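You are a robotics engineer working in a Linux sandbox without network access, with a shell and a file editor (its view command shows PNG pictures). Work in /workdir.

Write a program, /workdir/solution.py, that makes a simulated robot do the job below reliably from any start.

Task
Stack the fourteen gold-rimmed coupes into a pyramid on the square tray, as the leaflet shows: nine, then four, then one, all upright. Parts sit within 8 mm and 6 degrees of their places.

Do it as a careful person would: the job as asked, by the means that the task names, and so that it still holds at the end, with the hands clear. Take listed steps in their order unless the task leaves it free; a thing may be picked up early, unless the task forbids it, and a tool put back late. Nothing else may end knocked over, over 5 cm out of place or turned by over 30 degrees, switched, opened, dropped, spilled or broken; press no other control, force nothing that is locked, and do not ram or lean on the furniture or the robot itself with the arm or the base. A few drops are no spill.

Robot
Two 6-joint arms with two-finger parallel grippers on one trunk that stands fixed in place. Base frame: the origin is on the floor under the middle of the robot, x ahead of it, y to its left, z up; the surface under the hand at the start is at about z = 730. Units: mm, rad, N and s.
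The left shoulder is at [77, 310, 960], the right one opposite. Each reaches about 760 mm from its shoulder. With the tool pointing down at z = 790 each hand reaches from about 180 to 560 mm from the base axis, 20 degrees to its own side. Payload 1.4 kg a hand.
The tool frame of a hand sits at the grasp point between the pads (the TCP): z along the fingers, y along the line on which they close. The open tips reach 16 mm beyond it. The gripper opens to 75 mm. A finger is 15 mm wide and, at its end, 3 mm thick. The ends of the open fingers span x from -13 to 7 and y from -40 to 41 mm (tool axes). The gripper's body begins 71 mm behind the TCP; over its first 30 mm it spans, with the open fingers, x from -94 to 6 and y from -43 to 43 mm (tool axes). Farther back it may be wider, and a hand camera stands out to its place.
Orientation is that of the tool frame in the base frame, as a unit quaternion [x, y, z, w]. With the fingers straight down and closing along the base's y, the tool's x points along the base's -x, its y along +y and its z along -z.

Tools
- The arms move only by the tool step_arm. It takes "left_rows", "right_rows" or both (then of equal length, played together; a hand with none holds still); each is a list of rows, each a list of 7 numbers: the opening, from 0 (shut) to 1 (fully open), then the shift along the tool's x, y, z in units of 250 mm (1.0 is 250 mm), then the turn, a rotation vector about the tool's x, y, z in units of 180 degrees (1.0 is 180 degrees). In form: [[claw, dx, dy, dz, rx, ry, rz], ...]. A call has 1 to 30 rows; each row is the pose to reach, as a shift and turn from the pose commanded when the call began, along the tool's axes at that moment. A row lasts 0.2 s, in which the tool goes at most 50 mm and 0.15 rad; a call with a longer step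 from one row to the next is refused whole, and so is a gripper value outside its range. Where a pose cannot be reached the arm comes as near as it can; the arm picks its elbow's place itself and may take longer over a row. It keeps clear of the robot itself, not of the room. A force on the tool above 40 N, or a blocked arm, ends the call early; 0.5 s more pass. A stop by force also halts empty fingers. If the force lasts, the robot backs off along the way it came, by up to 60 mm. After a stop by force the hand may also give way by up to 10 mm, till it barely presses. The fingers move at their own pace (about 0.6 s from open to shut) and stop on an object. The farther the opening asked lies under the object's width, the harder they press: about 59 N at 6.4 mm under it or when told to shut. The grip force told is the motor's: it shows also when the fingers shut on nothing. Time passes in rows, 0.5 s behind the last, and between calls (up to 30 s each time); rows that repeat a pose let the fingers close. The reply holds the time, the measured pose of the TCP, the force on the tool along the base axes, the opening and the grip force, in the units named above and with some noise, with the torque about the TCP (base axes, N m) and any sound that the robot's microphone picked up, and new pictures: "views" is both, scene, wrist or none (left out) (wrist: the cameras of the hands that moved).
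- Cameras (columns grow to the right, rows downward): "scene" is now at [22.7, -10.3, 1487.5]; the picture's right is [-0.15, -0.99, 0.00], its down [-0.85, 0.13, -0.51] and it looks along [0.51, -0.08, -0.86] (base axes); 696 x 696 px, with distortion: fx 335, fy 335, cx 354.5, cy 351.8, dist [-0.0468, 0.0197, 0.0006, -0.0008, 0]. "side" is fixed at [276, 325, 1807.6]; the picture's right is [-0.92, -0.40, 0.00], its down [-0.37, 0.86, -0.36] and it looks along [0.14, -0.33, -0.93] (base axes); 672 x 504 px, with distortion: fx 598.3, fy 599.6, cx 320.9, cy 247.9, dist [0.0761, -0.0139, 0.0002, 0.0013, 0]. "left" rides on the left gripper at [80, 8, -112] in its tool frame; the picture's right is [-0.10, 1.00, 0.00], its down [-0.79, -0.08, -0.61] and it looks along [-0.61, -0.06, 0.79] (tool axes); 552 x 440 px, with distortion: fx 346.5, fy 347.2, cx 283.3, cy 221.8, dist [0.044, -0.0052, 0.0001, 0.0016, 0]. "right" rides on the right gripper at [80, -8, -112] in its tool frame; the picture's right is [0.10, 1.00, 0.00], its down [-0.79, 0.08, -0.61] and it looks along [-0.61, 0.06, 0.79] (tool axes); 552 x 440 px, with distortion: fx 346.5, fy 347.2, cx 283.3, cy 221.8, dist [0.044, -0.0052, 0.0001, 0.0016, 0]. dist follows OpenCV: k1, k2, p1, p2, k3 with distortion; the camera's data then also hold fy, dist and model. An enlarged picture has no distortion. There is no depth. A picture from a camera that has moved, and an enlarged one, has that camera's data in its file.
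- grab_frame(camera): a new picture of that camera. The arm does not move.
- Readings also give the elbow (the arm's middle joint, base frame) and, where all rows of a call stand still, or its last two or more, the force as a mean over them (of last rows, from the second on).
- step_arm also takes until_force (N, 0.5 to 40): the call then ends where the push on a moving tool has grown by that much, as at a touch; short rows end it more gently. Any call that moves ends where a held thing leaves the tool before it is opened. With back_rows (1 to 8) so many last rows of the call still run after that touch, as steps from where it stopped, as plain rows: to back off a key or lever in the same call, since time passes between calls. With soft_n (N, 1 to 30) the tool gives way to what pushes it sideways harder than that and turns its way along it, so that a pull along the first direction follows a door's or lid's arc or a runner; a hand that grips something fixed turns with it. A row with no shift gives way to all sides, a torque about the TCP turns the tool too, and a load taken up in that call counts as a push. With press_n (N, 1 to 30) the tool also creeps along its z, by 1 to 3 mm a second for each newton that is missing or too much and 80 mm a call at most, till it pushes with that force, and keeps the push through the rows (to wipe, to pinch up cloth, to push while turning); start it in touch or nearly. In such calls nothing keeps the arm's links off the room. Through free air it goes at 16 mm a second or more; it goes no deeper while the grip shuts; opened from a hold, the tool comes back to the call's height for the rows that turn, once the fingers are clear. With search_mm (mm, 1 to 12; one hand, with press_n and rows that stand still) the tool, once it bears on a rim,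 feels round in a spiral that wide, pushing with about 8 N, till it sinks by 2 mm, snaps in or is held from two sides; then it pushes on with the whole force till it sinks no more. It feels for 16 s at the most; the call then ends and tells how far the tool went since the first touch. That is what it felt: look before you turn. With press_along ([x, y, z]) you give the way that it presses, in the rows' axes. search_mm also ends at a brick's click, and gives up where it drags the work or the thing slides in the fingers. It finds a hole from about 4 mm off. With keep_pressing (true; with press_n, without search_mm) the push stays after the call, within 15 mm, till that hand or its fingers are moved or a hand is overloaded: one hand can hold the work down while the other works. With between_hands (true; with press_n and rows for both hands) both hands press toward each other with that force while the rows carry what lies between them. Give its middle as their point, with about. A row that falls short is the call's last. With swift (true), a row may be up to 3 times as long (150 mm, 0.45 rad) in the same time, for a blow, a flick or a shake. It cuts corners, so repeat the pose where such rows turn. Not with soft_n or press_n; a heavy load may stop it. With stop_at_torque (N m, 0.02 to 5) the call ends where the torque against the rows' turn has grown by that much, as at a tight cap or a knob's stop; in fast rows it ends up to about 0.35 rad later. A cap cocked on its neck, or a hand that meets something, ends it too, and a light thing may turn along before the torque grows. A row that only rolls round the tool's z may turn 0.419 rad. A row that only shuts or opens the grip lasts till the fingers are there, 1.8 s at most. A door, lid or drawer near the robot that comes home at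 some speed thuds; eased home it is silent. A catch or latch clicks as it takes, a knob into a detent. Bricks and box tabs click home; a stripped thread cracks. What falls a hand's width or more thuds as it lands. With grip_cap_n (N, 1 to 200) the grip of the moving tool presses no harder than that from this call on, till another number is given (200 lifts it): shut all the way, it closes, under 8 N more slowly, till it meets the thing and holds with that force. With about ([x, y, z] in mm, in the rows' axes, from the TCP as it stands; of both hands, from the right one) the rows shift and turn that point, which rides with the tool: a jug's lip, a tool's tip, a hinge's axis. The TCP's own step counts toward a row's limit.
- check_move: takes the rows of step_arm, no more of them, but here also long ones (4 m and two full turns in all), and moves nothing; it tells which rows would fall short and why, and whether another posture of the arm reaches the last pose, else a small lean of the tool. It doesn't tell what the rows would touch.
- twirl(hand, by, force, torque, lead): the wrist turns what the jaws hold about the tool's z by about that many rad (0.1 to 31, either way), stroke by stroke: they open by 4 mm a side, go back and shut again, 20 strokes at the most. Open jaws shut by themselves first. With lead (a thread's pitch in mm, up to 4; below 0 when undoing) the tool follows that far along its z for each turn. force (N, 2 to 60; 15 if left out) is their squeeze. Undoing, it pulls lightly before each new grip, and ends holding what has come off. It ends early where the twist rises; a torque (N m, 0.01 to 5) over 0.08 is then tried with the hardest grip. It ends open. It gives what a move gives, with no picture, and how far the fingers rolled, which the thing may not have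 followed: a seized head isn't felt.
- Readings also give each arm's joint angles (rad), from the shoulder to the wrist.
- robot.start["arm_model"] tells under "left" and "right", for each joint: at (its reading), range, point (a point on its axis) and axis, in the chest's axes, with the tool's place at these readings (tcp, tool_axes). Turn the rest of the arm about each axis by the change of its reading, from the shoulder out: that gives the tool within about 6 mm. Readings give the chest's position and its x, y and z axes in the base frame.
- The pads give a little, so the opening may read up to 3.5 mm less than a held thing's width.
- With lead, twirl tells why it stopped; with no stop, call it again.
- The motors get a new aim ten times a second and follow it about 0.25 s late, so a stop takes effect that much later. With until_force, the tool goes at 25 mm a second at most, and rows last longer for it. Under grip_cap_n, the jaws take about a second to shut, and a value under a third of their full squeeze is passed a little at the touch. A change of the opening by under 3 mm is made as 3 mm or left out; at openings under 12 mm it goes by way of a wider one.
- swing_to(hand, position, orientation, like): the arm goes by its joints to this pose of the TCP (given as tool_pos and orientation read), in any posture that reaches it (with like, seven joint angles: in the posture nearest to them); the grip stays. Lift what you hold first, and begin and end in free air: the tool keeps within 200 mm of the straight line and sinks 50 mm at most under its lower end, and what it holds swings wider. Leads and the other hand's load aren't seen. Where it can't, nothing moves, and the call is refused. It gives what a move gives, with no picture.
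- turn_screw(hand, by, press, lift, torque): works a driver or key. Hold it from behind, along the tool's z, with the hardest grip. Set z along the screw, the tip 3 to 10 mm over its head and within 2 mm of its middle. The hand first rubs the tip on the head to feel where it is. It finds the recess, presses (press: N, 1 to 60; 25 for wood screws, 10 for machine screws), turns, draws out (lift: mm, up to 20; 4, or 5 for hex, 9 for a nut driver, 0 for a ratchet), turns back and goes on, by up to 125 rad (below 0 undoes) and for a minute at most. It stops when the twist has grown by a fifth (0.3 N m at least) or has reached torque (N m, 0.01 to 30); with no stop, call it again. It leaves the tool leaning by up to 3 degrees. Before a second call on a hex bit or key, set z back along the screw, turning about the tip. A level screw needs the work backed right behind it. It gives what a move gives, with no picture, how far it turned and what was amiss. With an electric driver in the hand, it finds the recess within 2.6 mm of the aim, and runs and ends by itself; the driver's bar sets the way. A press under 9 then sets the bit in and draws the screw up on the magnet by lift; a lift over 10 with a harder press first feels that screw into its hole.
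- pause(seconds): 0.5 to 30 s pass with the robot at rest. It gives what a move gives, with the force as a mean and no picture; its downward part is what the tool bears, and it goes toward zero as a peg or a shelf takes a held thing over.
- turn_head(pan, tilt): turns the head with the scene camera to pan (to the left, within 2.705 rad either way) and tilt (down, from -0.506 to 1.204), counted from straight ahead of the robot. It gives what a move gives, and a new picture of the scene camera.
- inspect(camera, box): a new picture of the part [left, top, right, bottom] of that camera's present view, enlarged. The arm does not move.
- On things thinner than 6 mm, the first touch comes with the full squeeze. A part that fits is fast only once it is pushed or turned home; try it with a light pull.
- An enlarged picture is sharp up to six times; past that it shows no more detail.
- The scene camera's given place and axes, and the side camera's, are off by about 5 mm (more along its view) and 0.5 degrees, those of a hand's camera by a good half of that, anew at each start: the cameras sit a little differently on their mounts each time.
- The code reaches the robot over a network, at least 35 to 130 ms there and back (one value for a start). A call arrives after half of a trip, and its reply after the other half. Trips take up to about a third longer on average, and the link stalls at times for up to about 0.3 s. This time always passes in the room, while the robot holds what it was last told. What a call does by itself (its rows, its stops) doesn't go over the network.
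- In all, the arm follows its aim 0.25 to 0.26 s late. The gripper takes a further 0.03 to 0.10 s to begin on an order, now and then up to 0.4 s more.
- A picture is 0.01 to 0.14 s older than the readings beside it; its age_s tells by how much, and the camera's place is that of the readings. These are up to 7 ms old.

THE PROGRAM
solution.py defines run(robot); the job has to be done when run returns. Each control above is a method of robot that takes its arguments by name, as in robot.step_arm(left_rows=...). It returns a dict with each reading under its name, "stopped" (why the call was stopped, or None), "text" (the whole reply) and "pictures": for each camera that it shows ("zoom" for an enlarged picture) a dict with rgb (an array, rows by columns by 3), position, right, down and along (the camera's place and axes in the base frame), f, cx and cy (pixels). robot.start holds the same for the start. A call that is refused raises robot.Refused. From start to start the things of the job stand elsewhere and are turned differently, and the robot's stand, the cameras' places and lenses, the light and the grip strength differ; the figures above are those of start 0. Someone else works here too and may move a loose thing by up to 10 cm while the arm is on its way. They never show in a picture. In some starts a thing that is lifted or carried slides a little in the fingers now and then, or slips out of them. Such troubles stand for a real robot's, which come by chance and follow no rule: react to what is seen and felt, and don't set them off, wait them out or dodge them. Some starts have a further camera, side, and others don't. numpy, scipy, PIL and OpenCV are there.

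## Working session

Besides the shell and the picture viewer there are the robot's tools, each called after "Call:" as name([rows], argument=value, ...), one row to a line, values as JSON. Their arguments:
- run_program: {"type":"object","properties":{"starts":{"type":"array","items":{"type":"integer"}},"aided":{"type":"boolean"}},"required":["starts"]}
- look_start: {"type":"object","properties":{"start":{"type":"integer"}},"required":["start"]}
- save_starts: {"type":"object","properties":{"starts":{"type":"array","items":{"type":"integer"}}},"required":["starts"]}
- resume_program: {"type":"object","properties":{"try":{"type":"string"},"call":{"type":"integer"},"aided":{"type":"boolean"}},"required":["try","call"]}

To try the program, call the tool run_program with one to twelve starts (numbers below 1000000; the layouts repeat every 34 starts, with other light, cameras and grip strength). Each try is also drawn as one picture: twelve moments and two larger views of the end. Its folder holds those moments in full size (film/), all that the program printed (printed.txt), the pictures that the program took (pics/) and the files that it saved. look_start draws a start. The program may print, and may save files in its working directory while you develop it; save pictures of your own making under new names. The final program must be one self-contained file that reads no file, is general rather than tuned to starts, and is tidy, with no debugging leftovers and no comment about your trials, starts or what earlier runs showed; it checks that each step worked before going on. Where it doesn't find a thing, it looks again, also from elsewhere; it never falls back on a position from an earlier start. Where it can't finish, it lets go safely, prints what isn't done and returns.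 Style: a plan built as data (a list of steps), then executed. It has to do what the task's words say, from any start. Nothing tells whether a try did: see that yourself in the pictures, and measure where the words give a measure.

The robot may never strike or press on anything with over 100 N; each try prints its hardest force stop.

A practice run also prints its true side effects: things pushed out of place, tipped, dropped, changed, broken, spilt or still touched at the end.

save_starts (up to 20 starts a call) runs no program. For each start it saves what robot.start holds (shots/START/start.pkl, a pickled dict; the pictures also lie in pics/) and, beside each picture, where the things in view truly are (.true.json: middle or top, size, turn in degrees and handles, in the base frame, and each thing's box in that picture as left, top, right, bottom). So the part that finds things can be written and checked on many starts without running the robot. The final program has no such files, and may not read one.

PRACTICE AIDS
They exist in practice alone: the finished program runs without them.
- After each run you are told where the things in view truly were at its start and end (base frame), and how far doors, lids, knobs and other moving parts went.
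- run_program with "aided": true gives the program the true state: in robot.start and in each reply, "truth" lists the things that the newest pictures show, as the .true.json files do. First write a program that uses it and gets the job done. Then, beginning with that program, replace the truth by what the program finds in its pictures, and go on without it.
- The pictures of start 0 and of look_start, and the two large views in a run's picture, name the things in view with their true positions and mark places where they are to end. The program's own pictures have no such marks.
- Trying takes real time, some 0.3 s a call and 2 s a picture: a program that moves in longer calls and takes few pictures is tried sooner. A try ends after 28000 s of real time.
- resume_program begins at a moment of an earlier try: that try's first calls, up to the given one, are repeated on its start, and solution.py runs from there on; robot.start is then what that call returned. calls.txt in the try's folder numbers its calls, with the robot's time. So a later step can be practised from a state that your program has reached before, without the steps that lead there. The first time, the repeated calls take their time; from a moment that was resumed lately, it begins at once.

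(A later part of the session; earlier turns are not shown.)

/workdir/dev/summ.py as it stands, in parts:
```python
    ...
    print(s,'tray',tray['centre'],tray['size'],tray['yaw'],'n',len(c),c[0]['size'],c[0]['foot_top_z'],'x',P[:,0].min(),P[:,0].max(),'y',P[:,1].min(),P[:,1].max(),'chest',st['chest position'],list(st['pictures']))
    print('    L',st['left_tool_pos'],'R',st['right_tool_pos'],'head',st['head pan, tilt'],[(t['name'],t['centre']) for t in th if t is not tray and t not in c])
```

Call:
run_program(starts=[0], aided=true)

```text
start 0: the program ran to its end; ended at 1 s after 11 calls; force stops 0; side effects: none; picture: runs/003_start0/film.png
truly, at the start (base frame, mm): square drip tray middle [465.0, -46.0, 737.0], turned -88.0 degrees; gold-rimmed coupe middle [293.0, 128.0, 774.0], turned -92.0 degrees; gold-rimmed coupe middle [396.0, 140.0, 774.0], turned -91.0 degrees; gold-rimmed coupe middle [497.0, 139.0, 774.0], turned -96.0 degrees; gold-rimmed coupe middle [354.0, 275.0, 774.0], turned -94.0 degrees; gold-rimmed coupe middle [440.0, 227.0, 774.0], turned -81.0 degrees; gold-rimmed coupe middle [577.0, 242.0, 774.0], turned -106.0 degrees; gold-rimmed coupe middle [484.0, 340.0, 774.0], turned -73.0 degrees; gold-rimmed coupe middle [312.0, -219.0, 774.0], turned -93.0 degrees; gold-rimmed coupe middle [401.0, -242.0, 774.0], turned -86.0 degrees; gold-rimmed coupe middle [501.0, -244.0, 774.0], turned -60.0 degrees; gold-rimmed coupe middle [336.0, -338.0, 774.0], turned -114.0 degrees; gold-rimmed coupe middle [441.0, -345.0, 774.0], turned -119.0 degrees; gold-rimmed coupe middle [642.0, -258.0, 774.0], turned -98.0 degrees; gold-rimmed coupe middle [392.0, -483.0, 774.0], turned -105.0 degrees; riser tube middle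 [520.0, -690.0, 825.0], turned -90.0 degrees
truly, at the end (base frame, mm): square drip tray middle [465.0, -46.0, 737.0], turned -88.0 degrees; gold-rimmed coupe middle [293.0, 128.0, 774.0], turned -92.0 degrees; gold-rimmed coupe middle [396.0, 140.0, 774.0], turned -91.0 degrees; gold-rimmed coupe middle [497.0, 139.0, 774.0], turned -96.0 degrees; gold-rimmed coupe middle [354.0, 275.0, 774.0], turned -94.0 degrees; gold-rimmed coupe middle [440.0, 227.0, 774.0], turned -81.0 degrees; gold-rimmed coupe middle [577.0, 242.0, 774.0], turned -106.0 degrees; gold-rimmed coupe middle [484.0, 340.0, 774.0], turned -73.0 degrees; gold-rimmed coupe middle [312.0, -219.0, 774.0], turned -93.0 degrees; gold-rimmed coupe middle [401.0, -242.0, 774.0], turned -86.0 degrees; gold-rimmed coupe middle [501.0, -244.0, 774.0], turned -60.0 degrees; gold-rimmed coupe middle [336.0, -338.0, 774.0], turned -114.0 degrees; gold-rimmed coupe middle [441.0, -345.0, 774.0], turned -119.0 degrees; gold-rimmed coupe middle [642.0, -258.0, 774.0], turned -98.0 degrees; gold-rimmed coupe middle [392.0, -483.0, 774.0], turned -105.0 degrees; riser tube middle [520.0, -690.0, 825.0], turned -90.0 degrees
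 'right': array([-0.1482, -0.989 ,  0.    ]), 'down': array([-0.849 ,  0.1273, -0.5128]), 'along': array([ 0.5071, -0.076 , -0.8585]), 'f': 1787.8, 'cx': 398.6, 'cy': 304.2, 'age_s': 0.025, 'rgb': (696, 696, 3)}
['stopped', 'text', '5.34 times; it has an f, cx and cy of its own', 'truth', 'pictures']
scene [160, 300, 300, 450] 0.5942897796630859 4.57 times; it has an f, cx and cy of its own {'position': array([  22.7,  -10.3, 1487.5]), 'right': array([-0.1482, -0.989 ,  0.    ]), 'down': array([-0.849 ,  0.1273, -0.5128]), 'along': array([ 0.5071, -0.076 , -0.8585]), 'f': 1531.3, 'cx': 923.9, 'cy': 240.4, 'age_s': 0.022, 'rgb': (696, 696, 3)}
['stopped', 'text', '4.57 times; it has an f, cx and cy of its own', 'truth', 'pictures']
scene [395, 260, 545, 420] 0.5881154537200928 4.28 times; it has an f, cx and cy of its own {'position': array([  22.7,  -10.3, 1487.5]), 'right': array([-0.1482, -0.989 ,  0.    ]), 'down': array([-0.849 ,  0.1273, -0.5128]), 'along': array([ 0.5071, -0.076 , -0.8585]), 'f': 1432.5, 'cx': -153.5, 'cy': 399.9, 'age_s': 0.019, 'rgb': (696, 696, 3)}
['stopped', 'text', '4.28 times; it has an f, cx and cy of its own', 'truth', 'pictures']
scene [490, 325, 545, 380] 0.5843064785003662 12.25 times; it has an f, cx and cy of its own {'position': array([  22.7,  -10.3, 1487.5]), 'right': array([-0.1482, -0.989 ,  0.    ]), 'down': array([-0.849 ,  0.1273, -0.5128]), 'along': array([ 0.5071, -0.076 , -0.8585]), 'f': 4104.6, 'cx': -1674.2, 'cy': 340.2, 'age_s': 0.04, 'rgb': (696, 696, 3)}
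['stopped', 'text', '12.25 times; it has an f, cx and cy of its own', 'truth', 'pictures']
side [400, 25, 460, 100] 0.49274587631225586 6.87 times; it has an f, cx and cy of its own {'position': array([ 276. ,  325. , 1807.6]), 'right': array([-0.9179, -0.3969,  0.    ]), 'down': array([-0.3711,  0.858 , -0.3551]), 'along': array([ 0.1409, -0.3259, -0.9348]), 'f': 4107.9, 'cx': -405.1, 'cy': 1510.0, 'age_s': 0.043, 'rgb': (506, 672, 3)}
['stopped', 'text', '6.87 times; it has an f, cx and cy of its own', 'truth', 'pictures']
right [215, 150, 305, 245] 0.36918115615844727 4.68 times; it has an f, cx and cy of its own {'position': array([ 164.3, -489.5, 1126.6]), 'right': array([-0.0959,  0.9952, -0.0214]), 'down': array([0.7905, 0.0892, 0.606 ]), 'along': array([ 0.6049,  0.0412, -0.7952]), 'f': 1621.3, 'cx': 384.9, 'cy': 334.6, 'age_s': 0.028, 'rgb': (443, 552, 3)}
['stopped', 'text', '4.68 times; it has an f, cx and cy of its own', 'truth', 'pictures']
```

```bash
cd /workdir; ls -R runs | head -60; head -c 1500 runs/003_start0/printed.txt; cat runs/003_start0/calls.txt
```

```text
runs:
003_start0

runs/003_start0:
calls.txt
film
film.png
out.pkl
pics
printed.txt
solution.py

runs/003_start0/film:
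00_0s.png
01_0s.png
02_0s.png
03_0s.png
04_0s.png
05_0s.png
06_1s.png
07_1s.png
08_1s.png
09_1s.png
10_1s.png
11_1s.png

runs/003_start0/pics:
000_left.json
000_left.png
000_right.json
000_right.png
000_scene.json
000_scene.png
000_side.json
000_side.png
001_zoom.json
001_zoom.png
002_zoom.json
002_zoom.png
003_zoom.json
003_zoom.png
004_zoom.json
004_zoom.png
005_zoom.json
005_zoom.png
006_zoom.json
006_zoom.png
007_zoom.json
007_zoom.png
008_zoom.json
008_zoom.png
009_zoom.json
009_zoom.png
010_zoom.json
010_zoom.png
011_zoom.json
011_zoom.png
/workdir/runs/003_start0 ['Refused', 'start']
scene [205, 175, 385, 315] 0.6746993064880371 3.80 times; it has an f, cx and cy of its own {'position': array([  22.7,  -10.3, 1487.5]), 'right': array([-0.1482, -0.989 ,  0.    ]), 'down': array([-0.849 ,  0.1272, -0.5128]), 'along': array([ 0.5071, -0.076 , -0.8585]), 'f': 1272.8, 'cx': 578.1, 'cy': 760.4, 'age_s': 0.039, 'rgb': (696, 696, 3)}
['stopped', 'text', '3.80 times; it has an f, cx and cy of its own', 'truth', 'pictures']
scene [210, 185, 300, 255] 0.5155467987060547 7.56 times; it has an f, cx and cy of its own {'position': array([  22.7,  -10.3, 1487.5]), 'right': array([-0.1482, -0.989 ,  0.    ]), 'down': array([-0.849 ,  0.1272, -0.5128]), 'along': array([ 0.5071, -0.076 , -0.8585]), 'f': 2531.7, 'cx': 1109.9, 'cy': 1356.9, 'age_s': 0.026, 'rgb': (696, 696, 3)}
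['stopped', 'text', '7.56 times; it has an f, cx and cy of its own', 'truth', 'pictures']
scene [295, 185, 385, 255] 0.5115180015563965 7.64 times; it has an f, cx and cy of its own {'position': array([  22.7,  -10.3, 1487.5]), 'right': array([-0.1482, -0.989 ,  0.    ]), 'down': array([-0.849 ,  0.1273, -0.5128]), 'along': array([ 0.5071, -0.076 , -0.8585]), 'f': 2559.7, 'cx': 459.6, 'cy': 1364.6, 'age_s': 0.023, 'rgb': (696, 696, 3)}
['stopped', 'text', '7.64 times; it has an f, cx and cy of its own', 'truth', 'pictures']
scene [215, 245, 305, 310] 0.5316855907440186 7.61 times; it has an f, cx and cy of its own {'position': array([  22.7,  -10.3, 1487.51 0.1 s inspect
2 0.2 s inspect
3 0.4 s inspect
4 0.5 s inspect
5 0.7 s inspect
6 0.8 s inspect
7 0.9 s inspect
8 1.0 s inspect
9 1.2 s inspect
10 1.3 s inspect
11 1.4 s inspect
```

View /workdir/runs/003_start0/film.png

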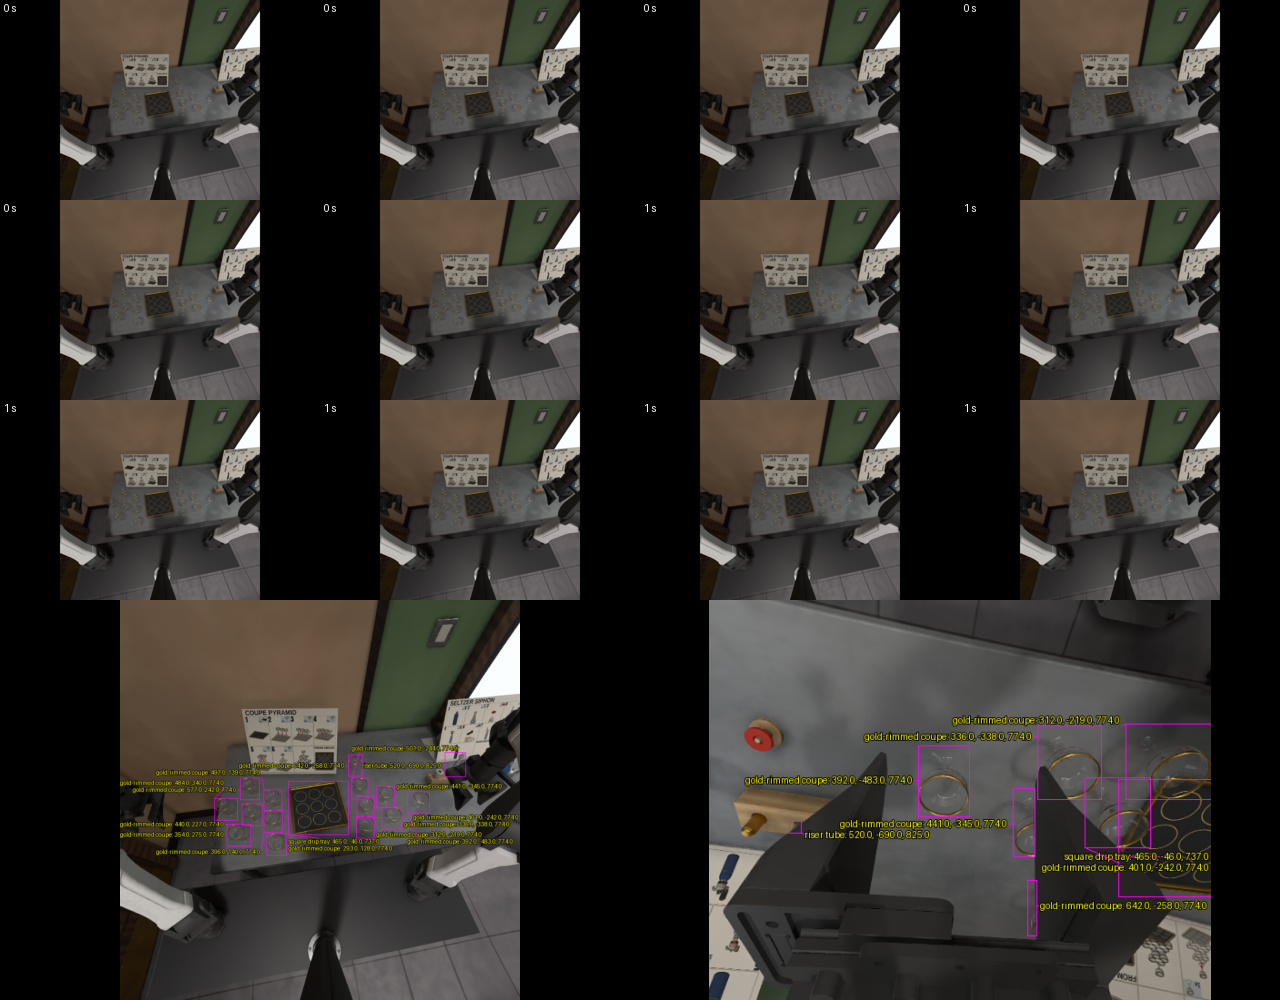

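```bash
cd /workdir; cat > dev/tile.py <<'E'
import sys,cv2,numpy as np
# usage: tile.py out cols scale files...
out=sys.argv[1]; cols=int(sys.argv[2]); sc=float(sys.argv[3]); fs=sys.argv[4:]
ims=[cv2.resize(cv2.imread(f),None,fx=sc,fy=sc,interpolation=cv2.INTER_AREA if sc<1 else cv2.INTER_CUBIC) for f in fs]
H=max(i.shape[0] for i in ims);W=max(i.shape[1] for i in ims)
rows=(len(ims)+cols-1)//cols
M=np.zeros((rows*H,cols*W,3),np.uint8)
for k,(i,f) in enumerate(zip(ims,fs)):
    cv2.putText(i,f.split('/')[-1][:-4],(3,14),0,0.45,(0,255,255),1)
    M[k//cols*H:k//cols*H+i.shape[0],k%cols*W:k%cols*W+i.shape[1]]=i
cv2.imwrite(out,M)
E
P=runs/003_start0/pics; python3 dev/tile.py dev/a.png 2 1 $P/002_zoom.png $P/003_zoom.png $P/004_zoom.png $P/005_zoom.png;  python3 dev/tile.py dev/b.png 3 0.85 $P/006_zoom.png $P/007_zoom.png $P/008_zoom.png $P/009_zoom.png $P/010_zoom.png $P/011_zoom.png
```

```text
(no output)
```

View /workdir/dev/a.png

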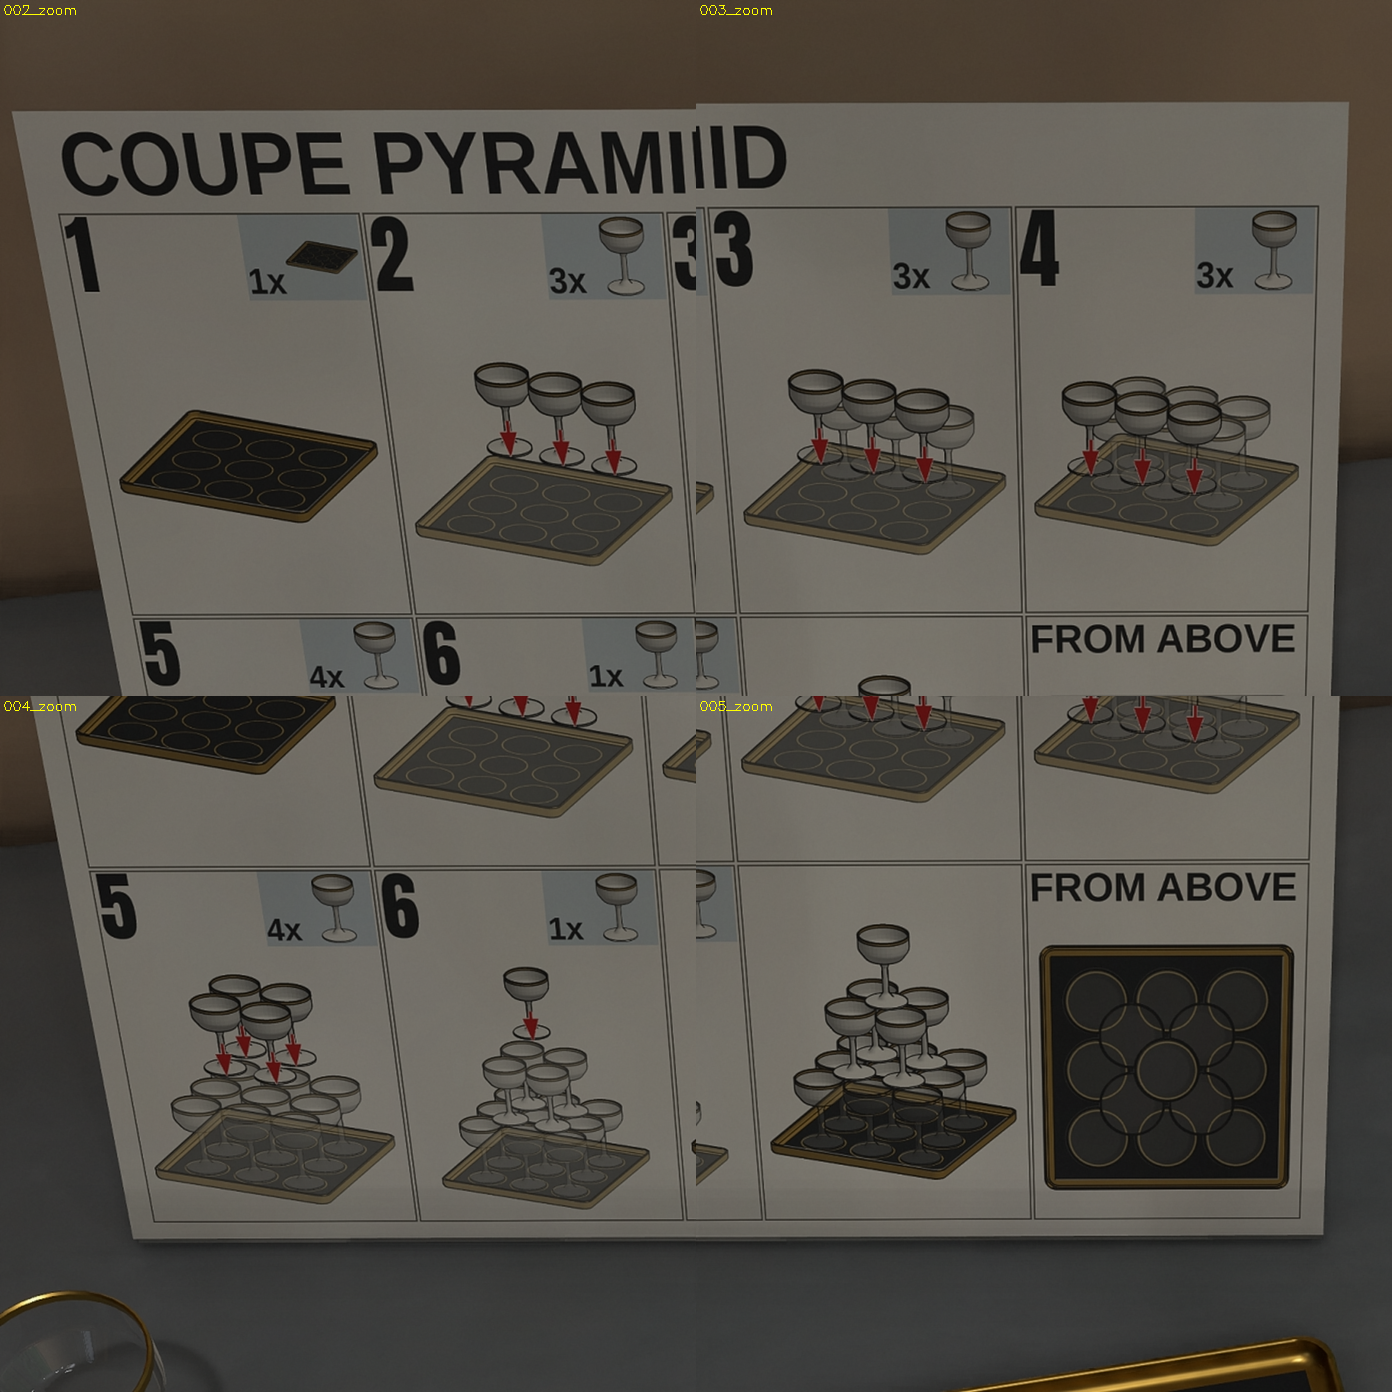

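View /workdir/dev/b.png

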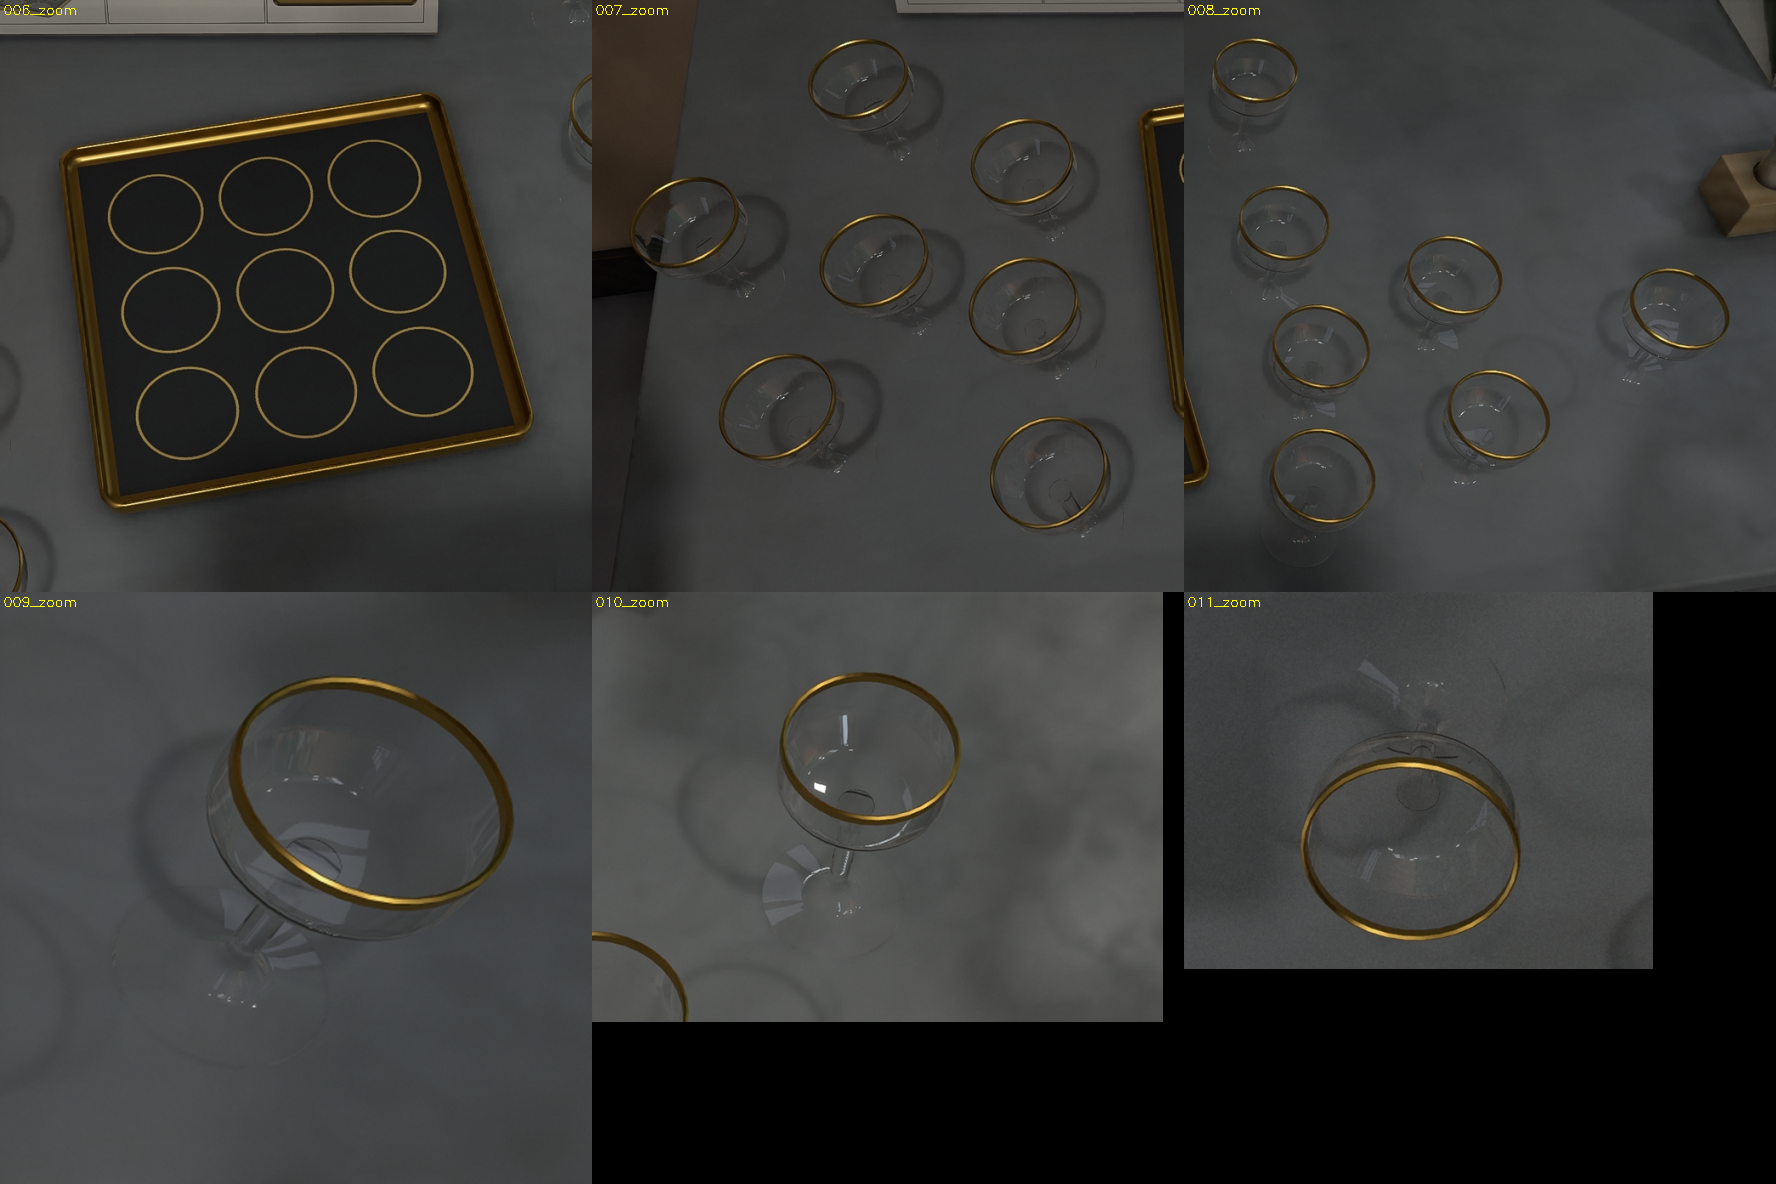

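```bash
cd /workdir; cat > dev/kin0.py <<'E'
import pickle,numpy as np,json,glob
from scipy.spatial.transform import Rotation as Rot
np.set_printoptions(precision=2,suppress=True,linewidth=200)
st=pickle.load(open('/workdir/shots/0/start.pkl','rb'))
J=[0,1,3,4,5,6]
def rot(a,t):
    K=np.array([[0,-a[2],a[1]],[a[2],0,-a[0]],[-a[1],a[0],0]])
    return np.eye(3)+np.sin(t)*K+(1-np.cos(t))*K@K
class Arm:
    def __init__(s,st,side):
        m=st['arm_model'][side]
        s.at=np.array(m['at'])[J]; s.rng=np.array(m['range'])[J]
        s.pt=np.array(m['point'])[J]+[0,0,960]; a=np.array(m['axis'])[J]; s.ax=a/np.linalg.norm(a,axis=1)[:,None]
        s.tcp=np.array(m['tcp'])+[0,0,960]; s.R=Rot.from_matrix(np.array(m['tool_axes']).T).as_matrix()
    def fk(s,q):
        R=np.eye(3);t=np.zeros(3);P=[];A=[]
        for i in range(6):
            P.append(R@s.pt[i]+t);A.append(R@s.ax[i])
            Ri=rot(s.ax[i],q[i]-s.at[i]); t=t+R@(s.pt[i]-Ri@s.pt[i]);R=R@Ri
        return R@s.tcp+t,R@s.R,np.array(P),np.array(A)
    def ik(s,p,R,q=None,m=0.0):
        q=s.at.copy() if q is None else q.copy()
        for _ in range(60):
            pp,RR,P,A=s.fk(q)
            e=np.r_[p-pp,200*Rot.from_matrix(R@RR.T).as_rotvec()]
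            if np.abs(e).max()<1e-2: break
            Jm=np.vstack([np.cross(A,pp-P).T,200*A.T])
            d=np.linalg.solve(Jm.T@Jm+25*np.eye(6),Jm.T@e)
            d*=min(1,0.4/np.abs(d).max())
            q=np.clip(q+d,s.rng[:,0]+m,s.rng[:,1]-m)
        return q,np.linalg.norm(e)
def toolR(az,tilt):
    return rot([0,0,1],az)@rot([0,1,0],-tilt)@np.diag([-1.,1,-1])
if __name__=='__main__':
  for side in ['left','right']:
    a=Arm(st,side)
    p,R,P,A=a.fk(np.array([0,np.pi/2,np.pi/2,0,np.pi/2,0]))
    print(p,R,P,A,sep='\n')
  a=Arm(st,'right')
  for z in [820,860,910,940,1000,1030]:
    row=[]
    for r in range(150,720,30):
        ok=[]
        for t in range(-30,70,5):
            q,e=a.ik(np.array([60+r,-300,z]),toolR(0,np.radians(t)),np.array([0,1,1.5,1,1.57,0]),0.05)
            if e<0.5: ok.append(t)
        row.append(f'{r}:{min(ok)}..{max(ok)}' if ok else f'{r}:-')
    print(z,' '.join(row))
E
python3 dev/kin0.py
```

```text
[359.96 300.   474.67]
[[-1. -0. -0.]
 [-0.  1. -0.]
 [ 0. -0. -1.]]
[[ 60.   300.   919.1 ]
 [ 80.03 300.01 960.  ]
 [344.04 300.   960.08]
 [403.96 299.94 714.99]
 [443.44 299.99 640.99]
 [403.91 300.08 605.68]]
[[ 0.  0. -1.]
 [-0.  1.  0.]
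 [-0.  1. -0.]
 [-0.  1. -0.]
 [ 1.  0. -0.]
 [ 0.  0.  1.]]
[ 360.   -300.03  474.72]
[[-1. -0. -0.]
 [-0.  1.  0.]
 [ 0.  0. -1.]]
[[  60.   -300.    919.1 ]
 [  80.01 -299.98  960.  ]
 [ 343.97 -299.95  960.01]
 [ 403.99 -299.97  715.05]
 [ 443.52 -300.01  641.06]
 [ 404.02 -300.    605.74]]
[[ 0.  0.  1.]
 [-0.  1.  0.]
 [-0.  1.  0.]
 [-0.  1.  0.]
 [-1.  0.  0.]
 [-0.  0. -1.]]
820 150:-30..30 180:-30..35 210:-30..40 240:-30..45 270:-30..50 300:-30..55 330:-25..65 360:-20..65 390:-15..65 420:-10..65 450:-5..65 480:0..65 510:10..65 540:15..65 570:25..65 600:30..65 630:35..65 660:45..65 690:50..65
860 150:-30..45 180:-30..45 210:-30..45 240:-30..50 270:-30..55 300:-25..60 330:-20..65 360:-15..65 390:-10..65 420:-5..65 450:0..65 480:5..65 510:10..65 540:20..65 570:25..65 600:30..65 630:40..65 660:45..65 690:55..65
910 150:-30..50 180:-30..55 210:-30..60 240:-25..60 270:-20..65 300:-20..65 330:-15..65 360:-10..65 390:-5..65 420:0..65 450:5..65 480:10..65 510:15..65 540:20..65 570:30..65 600:35..65 630:40..65 660:50..65 690:55..65
940 150:-30..55 180:-25..60 210:-20..65 240:-20..65 270:-15..65 300:-15..65 330:-10..65 360:-5..65 390:0..65 420:5..65 450:5..65 480:15..65 510:20..65 540:25..65 570:30..65 600:40..65 630:45..65 660:50..65 690:60..65
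1000 150:0..60 180:-5..65 210:-5..65 240:-5..65 270:0..65 300:0..65 330:0..65 360:5..65 390:10..65 420:10..65 450:15..65 480:20..65 510:25..65 540:30..65 570:40..65 600:45..65 630:50..65 660:55..65 690:65..65
1030 150:10..65 180:5..65 210:5..65 240:5..65 270:5..65 300:5..65 330:10..65 360:10..65 390:15..65 420:15..65 450:20..65 480:25..65 510:30..65 540:35..65 570:40..65 600:50..65 630:55..65 660:60..65 690:65..65
```

```bash
cd /workdir; cat > dev/geo0.py <<'E'
import pickle,numpy as np,cv2
np.set_printoptions(precision=2,suppress=True,linewidth=200)
out=pickle.load(open('runs/003_start0/out.pkl','rb'))
print(out[5]['truth'])
def rect(p,x0,x1,y0,y1,z,res):
    X,Y=np.meshgrid(np.arange(x1,x0,-res),np.arange(y1,y0,-res),indexing='ij')
    d=np.stack([X,Y,np.full_like(X,z)],-1)-p['position']
    w=d@p['along'];u=p['f']*(d@p['right'])/w+p['cx'];v=p['f']*(d@p['down'])/w+p['cy']
    return cv2.remap(p['rgb'],u.astype('f4'),v.astype('f4'),cv2.INTER_LINEAR),X,Y
def fit(p,box,z):
    im,X,Y=rect(p,*box,z,0.25)
    g=im[...,0].astype(float)-im[...,2]
    n,l,s,c=cv2.connectedComponentsWithStats((g>20).astype('u1'))
    C=[]
    for i in range(1,n):
        if 180<s[i,2]<280 and 180<s[i,3]<280:
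            x=X[l==i];y=Y[l==i]
            a=np.linalg.lstsq(np.c_[2*x,2*y,np.ones_like(x)],x*x+y*y,rcond=None)[0]
            r=np.hypot(x-a[0],y-a[1])
            C.append([a[0],a[1],r.mean(),r.std()])
    return np.array(C)
C=fit(out[5]['pictures']['zoom'],(330.,600,-180,90),734);print(C,C.mean(0))
D=np.linalg.norm(C[:,None,:2]-C[None,:,:2],axis=-1);print(np.sort(D[(D>1)&(D<80)])[::2])
print(fit(out[6]['pictures']['zoom'],(230.,650,80,400),817))
print(fit(out[7]['pictures']['zoom'],(230.,700,-540,-170),817))
E
python3 dev/geo0.py
```

```text
[{'name': 'square drip tray', 'centre': [465.0, -46.0, 737.0], 'size': [236.0, 236.0, 14.0], 'yaw': -88.0, 'tilt': 0, 'foot_top_z': [730.0, 744.0]}, {'name': 'gold-rimmed coupe', 'centre': [293.0, 128.0, 774.0], 'size': [62.0, 62.0, 88.0], 'yaw': -92.0, 'tilt': 0, 'foot_top_z': [730.0, 818.0]}, {'name': 'gold-rimmed coupe', 'centre': [396.0, 140.0, 774.0], 'size': [62.0, 62.0, 88.0], 'yaw': -91.0, 'tilt': 0, 'foot_top_z': [730.0, 818.0]}, {'name': 'gold-rimmed coupe', 'centre': [497.0, 139.0, 774.0], 'size': [62.0, 62.0, 88.0], 'yaw': -96.0, 'tilt': 0, 'foot_top_z': [730.0, 818.0]}, {'name': 'gold-rimmed coupe', 'centre': [354.0, 275.0, 774.0], 'size': [62.0, 62.0, 88.0], 'yaw': -94.0, 'tilt': 0, 'foot_top_z': [730.0, 818.0]}, {'name': 'gold-rimmed coupe', 'centre': [440.0, 227.0, 774.0], 'size': [62.0, 62.0, 88.0], 'yaw': -81.0, 'tilt': 0, 'foot_top_z': [730.0, 818.0]}, {'name': 'gold-rimmed coupe', 'centre': [577.0, 242.0, 774.0], 'size': [62.0, 62.0, 88.0], 'yaw': -106.0, 'tilt': 0, 'foot_top_z': [730.0, 818.0]}, {'name': 'gold-rimmed coupe', 'centre': [484.0, 340.0, 774.0], 'size': [62.0, 62.0, 88.0], 'yaw': -73.0, 'tilt': 0, 'foot_top_z': [730.0, 818.0]}, {'name': 'gold-rimmed coupe', 'centre': [312.0, -219.0, 774.0], 'size':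 [62.0, 62.0, 88.0], 'yaw': -93.0, 'tilt': 0, 'foot_top_z': [730.0, 818.0]}, {'name': 'gold-rimmed coupe', 'centre': [401.0, -242.0, 774.0], 'size': [62.0, 62.0, 88.0], 'yaw': -86.0, 'tilt': 0, 'foot_top_z': [730.0, 818.0]}, {'name': 'gold-rimmed coupe', 'centre': [501.0, -244.0, 774.0], 'size': [62.0, 62.0, 88.0], 'yaw': -60.0, 'tilt': 0, 'foot_top_z': [730.0, 818.0]}, {'name': 'gold-rimmed coupe', 'centre': [336.0, -338.0, 774.0], 'size': [62.0, 62.0, 88.0], 'yaw': -114.0, 'tilt': 0, 'foot_top_z': [730.0, 818.0]}, {'name': 'gold-rimmed coupe', 'centre': [441.0, -345.0, 774.0], 'size': [62.0, 62.0, 88.0], 'yaw': -119.0, 'tilt': 0, 'foot_top_z': [730.0, 818.0]}, {'name': 'gold-rimmed coupe', 'centre': [642.0, -258.0, 774.0], 'size': [62.0, 62.0, 88.0], 'yaw': -98.0, 'tilt': 0, 'foot_top_z': [730.0, 818.0]}, {'name': 'gold-rimmed coupe', 'centre': [392.0, -483.0, 774.0], 'size': [62.0, 62.0, 88.0], 'yaw': -105.0, 'tilt': 0, 'foot_top_z': [730.0, 818.0]}, {'name': 'riser tube', 'centre': [520.0, -690.0, 825.0], 'size': [27.0, 27.0, 178.0], 'yaw': -90.0, 'tilt': 0, 'foot_top_z': [736.0, 914.0]}]
[[ 520.28 -106.05   27.21    0.71]
 [ 517.41  -40.53   27.22    0.7 ]
 [ 514.53   25.12   27.29    0.71]
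 [ 454.89 -109.08   27.17    0.69]
 [ 452.01  -43.53   27.18    0.69]
 [ 449.12   22.17   27.25    0.7 ]
 [ 389.55 -112.12   27.19    0.67]
 [ 386.65  -46.53   27.21    0.66]
 [ 383.75   19.21   27.27    0.67]] [452.02 -43.48  27.22   0.69]
[65.42 65.43 65.44 65.45 65.47 65.48 65.58 65.61 65.66 65.72 65.77 65.8 ]
[[560.75 243.59  29.88   1.08]
 [482.13 141.04  29.91   0.94]
 [425.56 227.32  29.95   0.92]
 [382.67 140.92  29.98   0.85]
 [340.52 275.29  30.     0.87]
 [280.71 128.72  30.02   0.72]]
[[ 626.98 -251.69   29.83    1.18]
 [ 488.24 -238.73   29.87    0.97]
 [ 429.56 -339.88   29.87    1.  ]
 [ 389.28 -238.03   29.93    0.86]
 [ 382.4  -476.37   29.81    1.01]
 [ 325.48 -334.04   29.93    0.89]
 [ 301.47 -216.06   29.97    0.75]]
```

```bash
cd /workdir; cat > dev/lay.py <<'E'
import json,pickle,glob,numpy as np
def layout(s):
    th={}
    for f in glob.glob(f'/workdir/shots/{s}/pics/*.true.json'):
        for t in json.load(open(f))['things']:
            th[(t['name'],tuple(t['centre']))]=t
    th=list(th.values())
    tray=[t for t in th if 'drip tray' in t['name']][0]
    P=np.array([t['centre'] for t in th if 'coupe' in t['name']])
    return tray,P,th
if __name__=='__main__':
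  np.set_printoptions(precision=0,suppress=True,linewidth=200)
  for s in range(34):
    tray,P,th=layout(s)
    c=np.array(tray['centre'][:2]);a=np.radians(tray['yaw']+90);u=np.array([np.cos(a),np.sin(a)]);v=np.array([-u[1],u[0]])
    L=np.array([60,300]);R=np.array([60,-300])
    l=P[P[:,1]>c[1],:2];r=P[P[:,1]<c[1],:2]
    D=np.linalg.norm(P[:,None,:2]-P[None,:,:2],axis=-1)+np.eye(14)*999
    f=lambda S,i,j:int(np.linalg.norm(c+66*(i*u+j*v)-S))
    print(s,'L',np.sort(np.linalg.norm(l-L,axis=1)).astype(int),'R',np.sort(np.linalg.norm(r-R,axis=1)).astype(int),'gap',int(D.min()),'| L:',f(L,1,1),f(L,0,1),f(L,-1,1),'m',f(L,1,0),f(L,0,0),f(L,-1,0),'R:',f(R,1,-1),'m',f(R,1,0),f(R,0,0),'l',f(R,1,1))
  for s in range(34):
    tray,P,th=layout(s)
    for t in th:
        if t['name']=='leaflet': print(s,t['centre'],t['size'],t['yaw'],t['tilt'],t['foot_top_z'],tray['centre'])
E
python3 dev/lay.py
```

```text
0 L [289 295 372 386 425 465 520] R [264 278 345 379 383 444 583] gap 91 | L: 544 490 439 m 583 532 486 R: 510 m 536 478 l 568
1 L [267 310 363 420 429 465 518] R [250 276 385 391 473 474 487] gap 90 | L: 515 468 425 m 561 517 479 R: 488 m 508 448 l 536
2 L [240 244 335 361 414 442 456] R [235 236 316 339 391 421 431] gap 87 | L: 476 418 363 m 509 455 404 R: 426 m 468 422 l 515
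3 L [261 310 331 393 431 480 517] R [257 285 341 345 389 474 565] gap 85 | L: 549 490 433 m 580 525 472 R: 452 m 488 436 l 530
4 L [280 312 390 412 445 510 521] R [241 284 317 338 366 471 487] gap 87 | L: 556 497 441 m 588 532 480 R: 492 m 525 472 l 564
5 L [256 311 383 388 396 483 506] R [251 275 350 367 418 493 501] gap 85 | L: 553 503 457 m 596 550 508 R: 513 m 532 471 l 559
6 L [279 340 380 401 413 518 532] R [262 280 336 362 391 483 494] gap 82 | L: 553 494 437 m 584 529 476 R: 472 m 507 454 l 547
7 L [303 365 429 451 495 530 572] R [301 324 421 421 427 536 538] gap 86 | L: 569 518 470 m 611 564 520 R: 533 m 552 491 l 578
8 L [289 298 382 422 423 474 514] R [254 256 346 391 444 520 532] gap 93 | L: 540 491 447 m 584 540 500 R: 481 m 501 441 l 529
9 L [289 337 401 401 414 496 549] R [241 242 353 366 454 478 530] gap 88 | L: 513 467 426 m 560 518 481 R: 474 m 494 433 l 522
10 L [266 288 378 390 484 500 577] R [233 280 389 393 399 487 514] gap 91 | L: 555 499 446 m 591 539 491 R: 472 m 501 445 l 537
11 L [205 258 309 341 408 418 420] R [213 234 298 323 374 421 467] gap 88 | L: 461 410 363 m 503 457 415 R: 465 m 496 441 l 533
12 L [277 334 345 394 421 504 540] R [239 267 338 363 370 494 528] gap 89 | L: 531 474 420 m 566 513 464 R: 460 m 493 440 l 533
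13 L [249 325 355 378 410 496 528] R [264 271 375 383 389 489 551] gap 90 | L: 543 487 433 m 578 526 476 R: 515 m 544 488 l 579
14 L [295 320 380 392 481 489 529] R [260 275 383 396 406 491 512] gap 84 | L: 505 453 405 m 546 498 454 R: 506 m 533 475 l 565
15 L [292 319 384 399 430 483 524] R [260 275 351 372 419 453 521] gap 83 | L: 554 502 453 m 595 546 502 R: 505 m 528 468 l 558
16 L [297 315 399 406 449 526 565] R [251 253 344 344 346 474 479] gap 93 | L: 543 488 436 m 581 529 482 R: 497 m 525 468 l 559
17 L [244 301 372 386 490 514 515] R [256 282 294 376 381 525 526] gap 80 | L: 566 509 455 m 600 547 497 R: 521 m 549 492 l 583
18 L [319 369 426 471 473 547 635] R [312 313 421 435 525 532 576] gap 89 | L: 584 530 479 m 623 572 525 R: 531 m 554 493 l 582
19 L [204 208 267 309 363 439 487] R [188 203 301 302 418 454 479] gap 79 | L: 484 435 392 m 529 485 446 R: 489 m 513 454 l 544
20 L [315 328 347 437 466 591 607] R [323 337 421 422 450 512 526] gap 87 | L: 589 531 475 m 622 567 515 R: 516 m 545 489 l 580
21 L [237 260 349 370 480 492 510] R [265 299 393 403 480 485 491] gap 82 | L: 510 450 393 m 540 484 430 R: 472 m 511 462 l 555
22 L [289 314 392 402 416 480 501] R [270 286 352 382 454 487 499] gap 82 | L: 552 493 435 m 582 526 473 R: 461 m 497 446 l 540
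23 L [245 281 297 362 380 506 513] R [251 286 344 372 417 494 552] gap 87 | L: 518 470 428 m 564 520 482 R: 490 m 510 450 l 538
24 L [225 230 316 324 368 414 461] R [195 203 279 324 349 440 475] gap 86 | L: 471 422 378 m 515 470 431 R: 462 m 490 433 l 525
25 L [269 282 357 374 485 487 568] R [256 267 355 371 465 514 518] gap 86 | L: 515 457 402 m 548 494 444 R: 506 m 539 486 l 578
26 L [287 293 383 415 433 526 538] R [264 281 357 371 464 474 531] gap 82 | L: 553 506 464 m 599 556 518 R: 521 m 536 473 l 559
27 L [274 287 309 399 419 486 573] R [276 283 380 394 452 485 487] gap 82 | L: 543 487 434 m 579 526 478 R: 472 m 503 448 l 540
28 L [232 256 339 352 367 431 450] R [199 225 331 341 342 505 525] gap 85 | L: 487 429 373 m 519 466 415 R: 438 m 479 431 l 524
29 L [279 335 380 395 411 472 497] R [253 260 361 369 376 518 547] gap 87 | L: 527 473 424 m 566 517 472 R: 477 m 505 448 l 539
30 L [277 297 383 422 435 517 561] R [233 272 363 375 431 471 496] gap 93 | L: 540 486 437 m 579 530 485 R: 485 m 511 453 l 544
31 L [265 310 315 362 408 481 503] R [248 291 372 397 410 511 530] gap 86 | L: 538 486 438 m 579 531 487 R: 492 m 516 457 l 547
32 L [296 306 371 402 408 502 559] R [264 274 362 365 419 534 545] gap 91 | L: 580 520 462 m 610 553 499 R: 512 m 544 490 l 583
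33 L [266 324 379 399 477 481 498] R [241 274 340 360 363 509 519] gap 81 | L: 562 503 447 m 594 539 487 R: 490 m 522 468 l 560
1 [713.0, -153.0, 863.0] [420.0, 193.0, 265.0] -94.0 0 [730.0, 995.0] [436.0, -56.0, 737.0]
2 [712.0, -59.0, 863.0] [420.0, 193.0, 265.0] -107.0 0 [730.0, 995.0] [380.0, -24.0, 737.0]
8 [732.0, 37.0, 863.0] [420.0, 193.0, 265.0] -95.0 0 [730.0, 995.0] [443.0, -81.0, 737.0]
9 [738.0, -148.0, 863.0] [420.0, 193.0, 265.0] -76.0 0 [730.0, 995.0] [426.0, -67.0, 737.0]
12 [739.0, -121.0, 863.0] [420.0, 193.0, 265.0] -93.0 0 [730.0, 995.0] [428.0, -58.0, 737.0]
16 [721.0, -65.0, 863.0] [420.0, 193.0, 265.0] -88.0 0 [730.0, 995.0] [457.0, -51.0, 737.0]
19 [711.0, 33.0, 863.0] [420.0, 193.0, 265.0] -93.0 0 [730.0, 995.0] [421.0, -24.0, 737.0]
22 [738.0, 25.0, 863.0] [420.0, 193.0, 265.0] -99.0 0 [730.0, 995.0] [440.0, -65.0, 737.0]
26 [768.0, -110.0, 863.0] [420.0, 193.0, 265.0] -90.0 0 [730.0, 995.0] [475.0, -71.0, 737.0]
27 [714.0, -164.0, 863.0] [420.0, 193.0, 265.0] -93.0 0 [730.0, 995.0] [441.0, -64.0, 737.0]
28 [684.0, 58.0, 863.0] [420.0, 193.0, 265.0] -77.0 0 [730.0, 995.0] [393.0, -26.0, 737.0]
29 [736.0, 43.0, 863.0] [420.0, 193.0, 265.0] -73.0 0 [730.0, 995.0] [436.0, -56.0, 737.0]
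30 [753.0, -181.0, 863.0] [420.0, 193.0, 265.0] -84.0 0 [730.0, 995.0] [447.0, -63.0, 737.0]
```

```bash
cd /workdir; cat > dev/xlib.py <<'E'
import numpy as np,pickle,sys
from scipy.spatial.transform import Rotation as Rot
sys.path.insert(0,'/workdir/dev')
from kin0 import Arm,rot,toolR
class Hand:
    def __init__(s,robot,side):
        s.robot=robot;s.side=side;st=robot.start
        s.arm=Arm(st,side)
        s.p=np.array(st[side+'_tool_pos']);s.R=Rot.from_quat(st[side+'_orientation']).as_matrix();s.g=1.0;s.last=st
        s.log=[]
    def rows(s,poses,g):
        return [[g,*(s.R.T@(p-s.p)/250).tolist(),*(Rot.from_matrix(s.R.T@R).as_rotvec()/np.pi).tolist()] for p,R in poses]
    def play(s,poses,g=None,tag='',**kw):
        g=s.g if g is None else g
        for i in range(0,len(poses),30):
            part=poses[i:i+30]
            r=s.robot.step_arm(**{s.side+'_rows':s.rows(part,g)},**kw)
            s.p,s.R=part[-1];s.g=g;s.last=r
        s.report(tag);return r
    def report(s,tag,r=None):
        r=r or s.last
        p,R=s.read(r)
        q=np.array(r[s.side+'_joint angles'])[[0,1,3,4,5,6]]
        qc,e=s.arm.ik(s.p,s.R,q);qr,_=s.arm.ik(p,R,q)
        s.log.append((tag,s.p.copy(),s.R.copy(),{k:v for k,v in r.items() if k!='pictures'}))
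        print(f"{tag:8s} t={r['clock']:.1f} cmd",s.p.round(1),'dp',(p-s.p).round(1),'dq mrad',((qr-qc)*1000).round(1),'F',r[s.side+'_ft_force'],'w',r[s.side+'_grip_width'],r[s.side+'_gripper_force'],r['stopped'] or '')
    def read(s,r=None):
        r=r or s.last
        return np.array(r[s.side+'_tool_pos']),Rot.from_quat(r[s.side+'_orientation']).as_matrix()
    def line(s,p,R=None,v=30,w=0.12,p0=None,R0=None):
        p0=s.p if p0 is None else p0;R0=s.R if R0 is None else R0
        p=np.array(p,float);R=R0 if R is None else R
        rv=Rot.from_matrix(R0.T@R).as_rotvec()
        n=int(max(1,np.ceil(np.linalg.norm(p-p0)/v),np.ceil(np.linalg.norm(rv)/w)))
        return [(p0+(p-p0)*k/n,R0@Rot.from_rotvec(rv*k/n).as_matrix()) for k in range(1,n+1)]
    def go(s,p,R=None,v=30,g=None,hold=0,tag='',**kw):
        L=s.line(p,R,v);return s.play(L+[L[-1]]*hold,g,tag,**kw)
def project(c,P):
    d=np.asarray(P,float)-c['position'];w=d@c['along'];x=d@c['right']/w;y=d@c['down']/w
    if 'dist' in c:
        k1,k2,p1,p2,k3=c['dist'];r=x*x+y*y;k=1+k1*r+k2*r*r+k3*r**3
        x,y=x*k+2*p1*x*y+p2*(r+2*x*x),y*k+p1*(r+2*y*y)+2*p2*x*y
    return np.stack([c['f']*x+c['cx'],c.get('fy',c['f'])*y+c['cy']],-1)
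def zoom(robot,name,c,P,half):
    u,v=project(c,P);H,W=c['rgb'].shape[:2]
    hx=half;hy=half*H/W
    u=np.clip(u,hx,W-hx);v=np.clip(v,hy,H-hy)
    return robot.inspect(camera=name,box=[int(u-hx),int(v-hy),int(u+hx),int(v+hy)])
E
cat > solution.py <<'E'
import sys
sys.path.insert(0,'/workdir/dev')
from xlib import *
def run(robot):
    h=Hand(robot,'right');sc=robot.start['pictures']['scene'];out=[]
    h.report('start')
    h.report('pause',robot.pause(seconds=1))
    r=h.go([380,-200,960],toolR(0.3,0.5),tag='a');print(r['text'])
    h.report('pause',robot.pause(seconds=1))
    h.report('pause',robot.pause(seconds=2))
    for ax in range(3):
        for d in [1,1,1,1,2,2,2,-1,-1,-1,-1,-2,-2,-2,-2,-2,-2,-2]:
            h.go(h.p+np.eye(3)[ax]*d,tag='xyz'[ax]+str(d))
    print(robot.check_move(right_rows=h.rows([(np.array([800,-100,960.]),h.R)],1))['text'])
    h.go([450,-60,1000],toolR(0.55,1.0),tag='b',views='wrist')
    out.append((h.last,zoom(robot,'scene',sc,h.p-h.R[:,2]*50,70)))
    h.go([450,-60,1000],toolR(1.57,1.57),tag='c',views='wrist')
    for roll in [-0.75,0.82,-2.3]:
        h.go([450,-60,1000],toolR(1.57,1.57)@rot([0,0,1],roll),tag='d',views='wrist')
        out.append((h.last,zoom(robot,'scene',sc,h.p-h.R[:,2]*60,75)))
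        out.append((h.last,zoom(robot,'scene',sc,h.p-h.R[:,2]*10,30)))
    pickle.dump((out,h.log),open('out.pkl','wb'))
E
```

```text
(no output)
```

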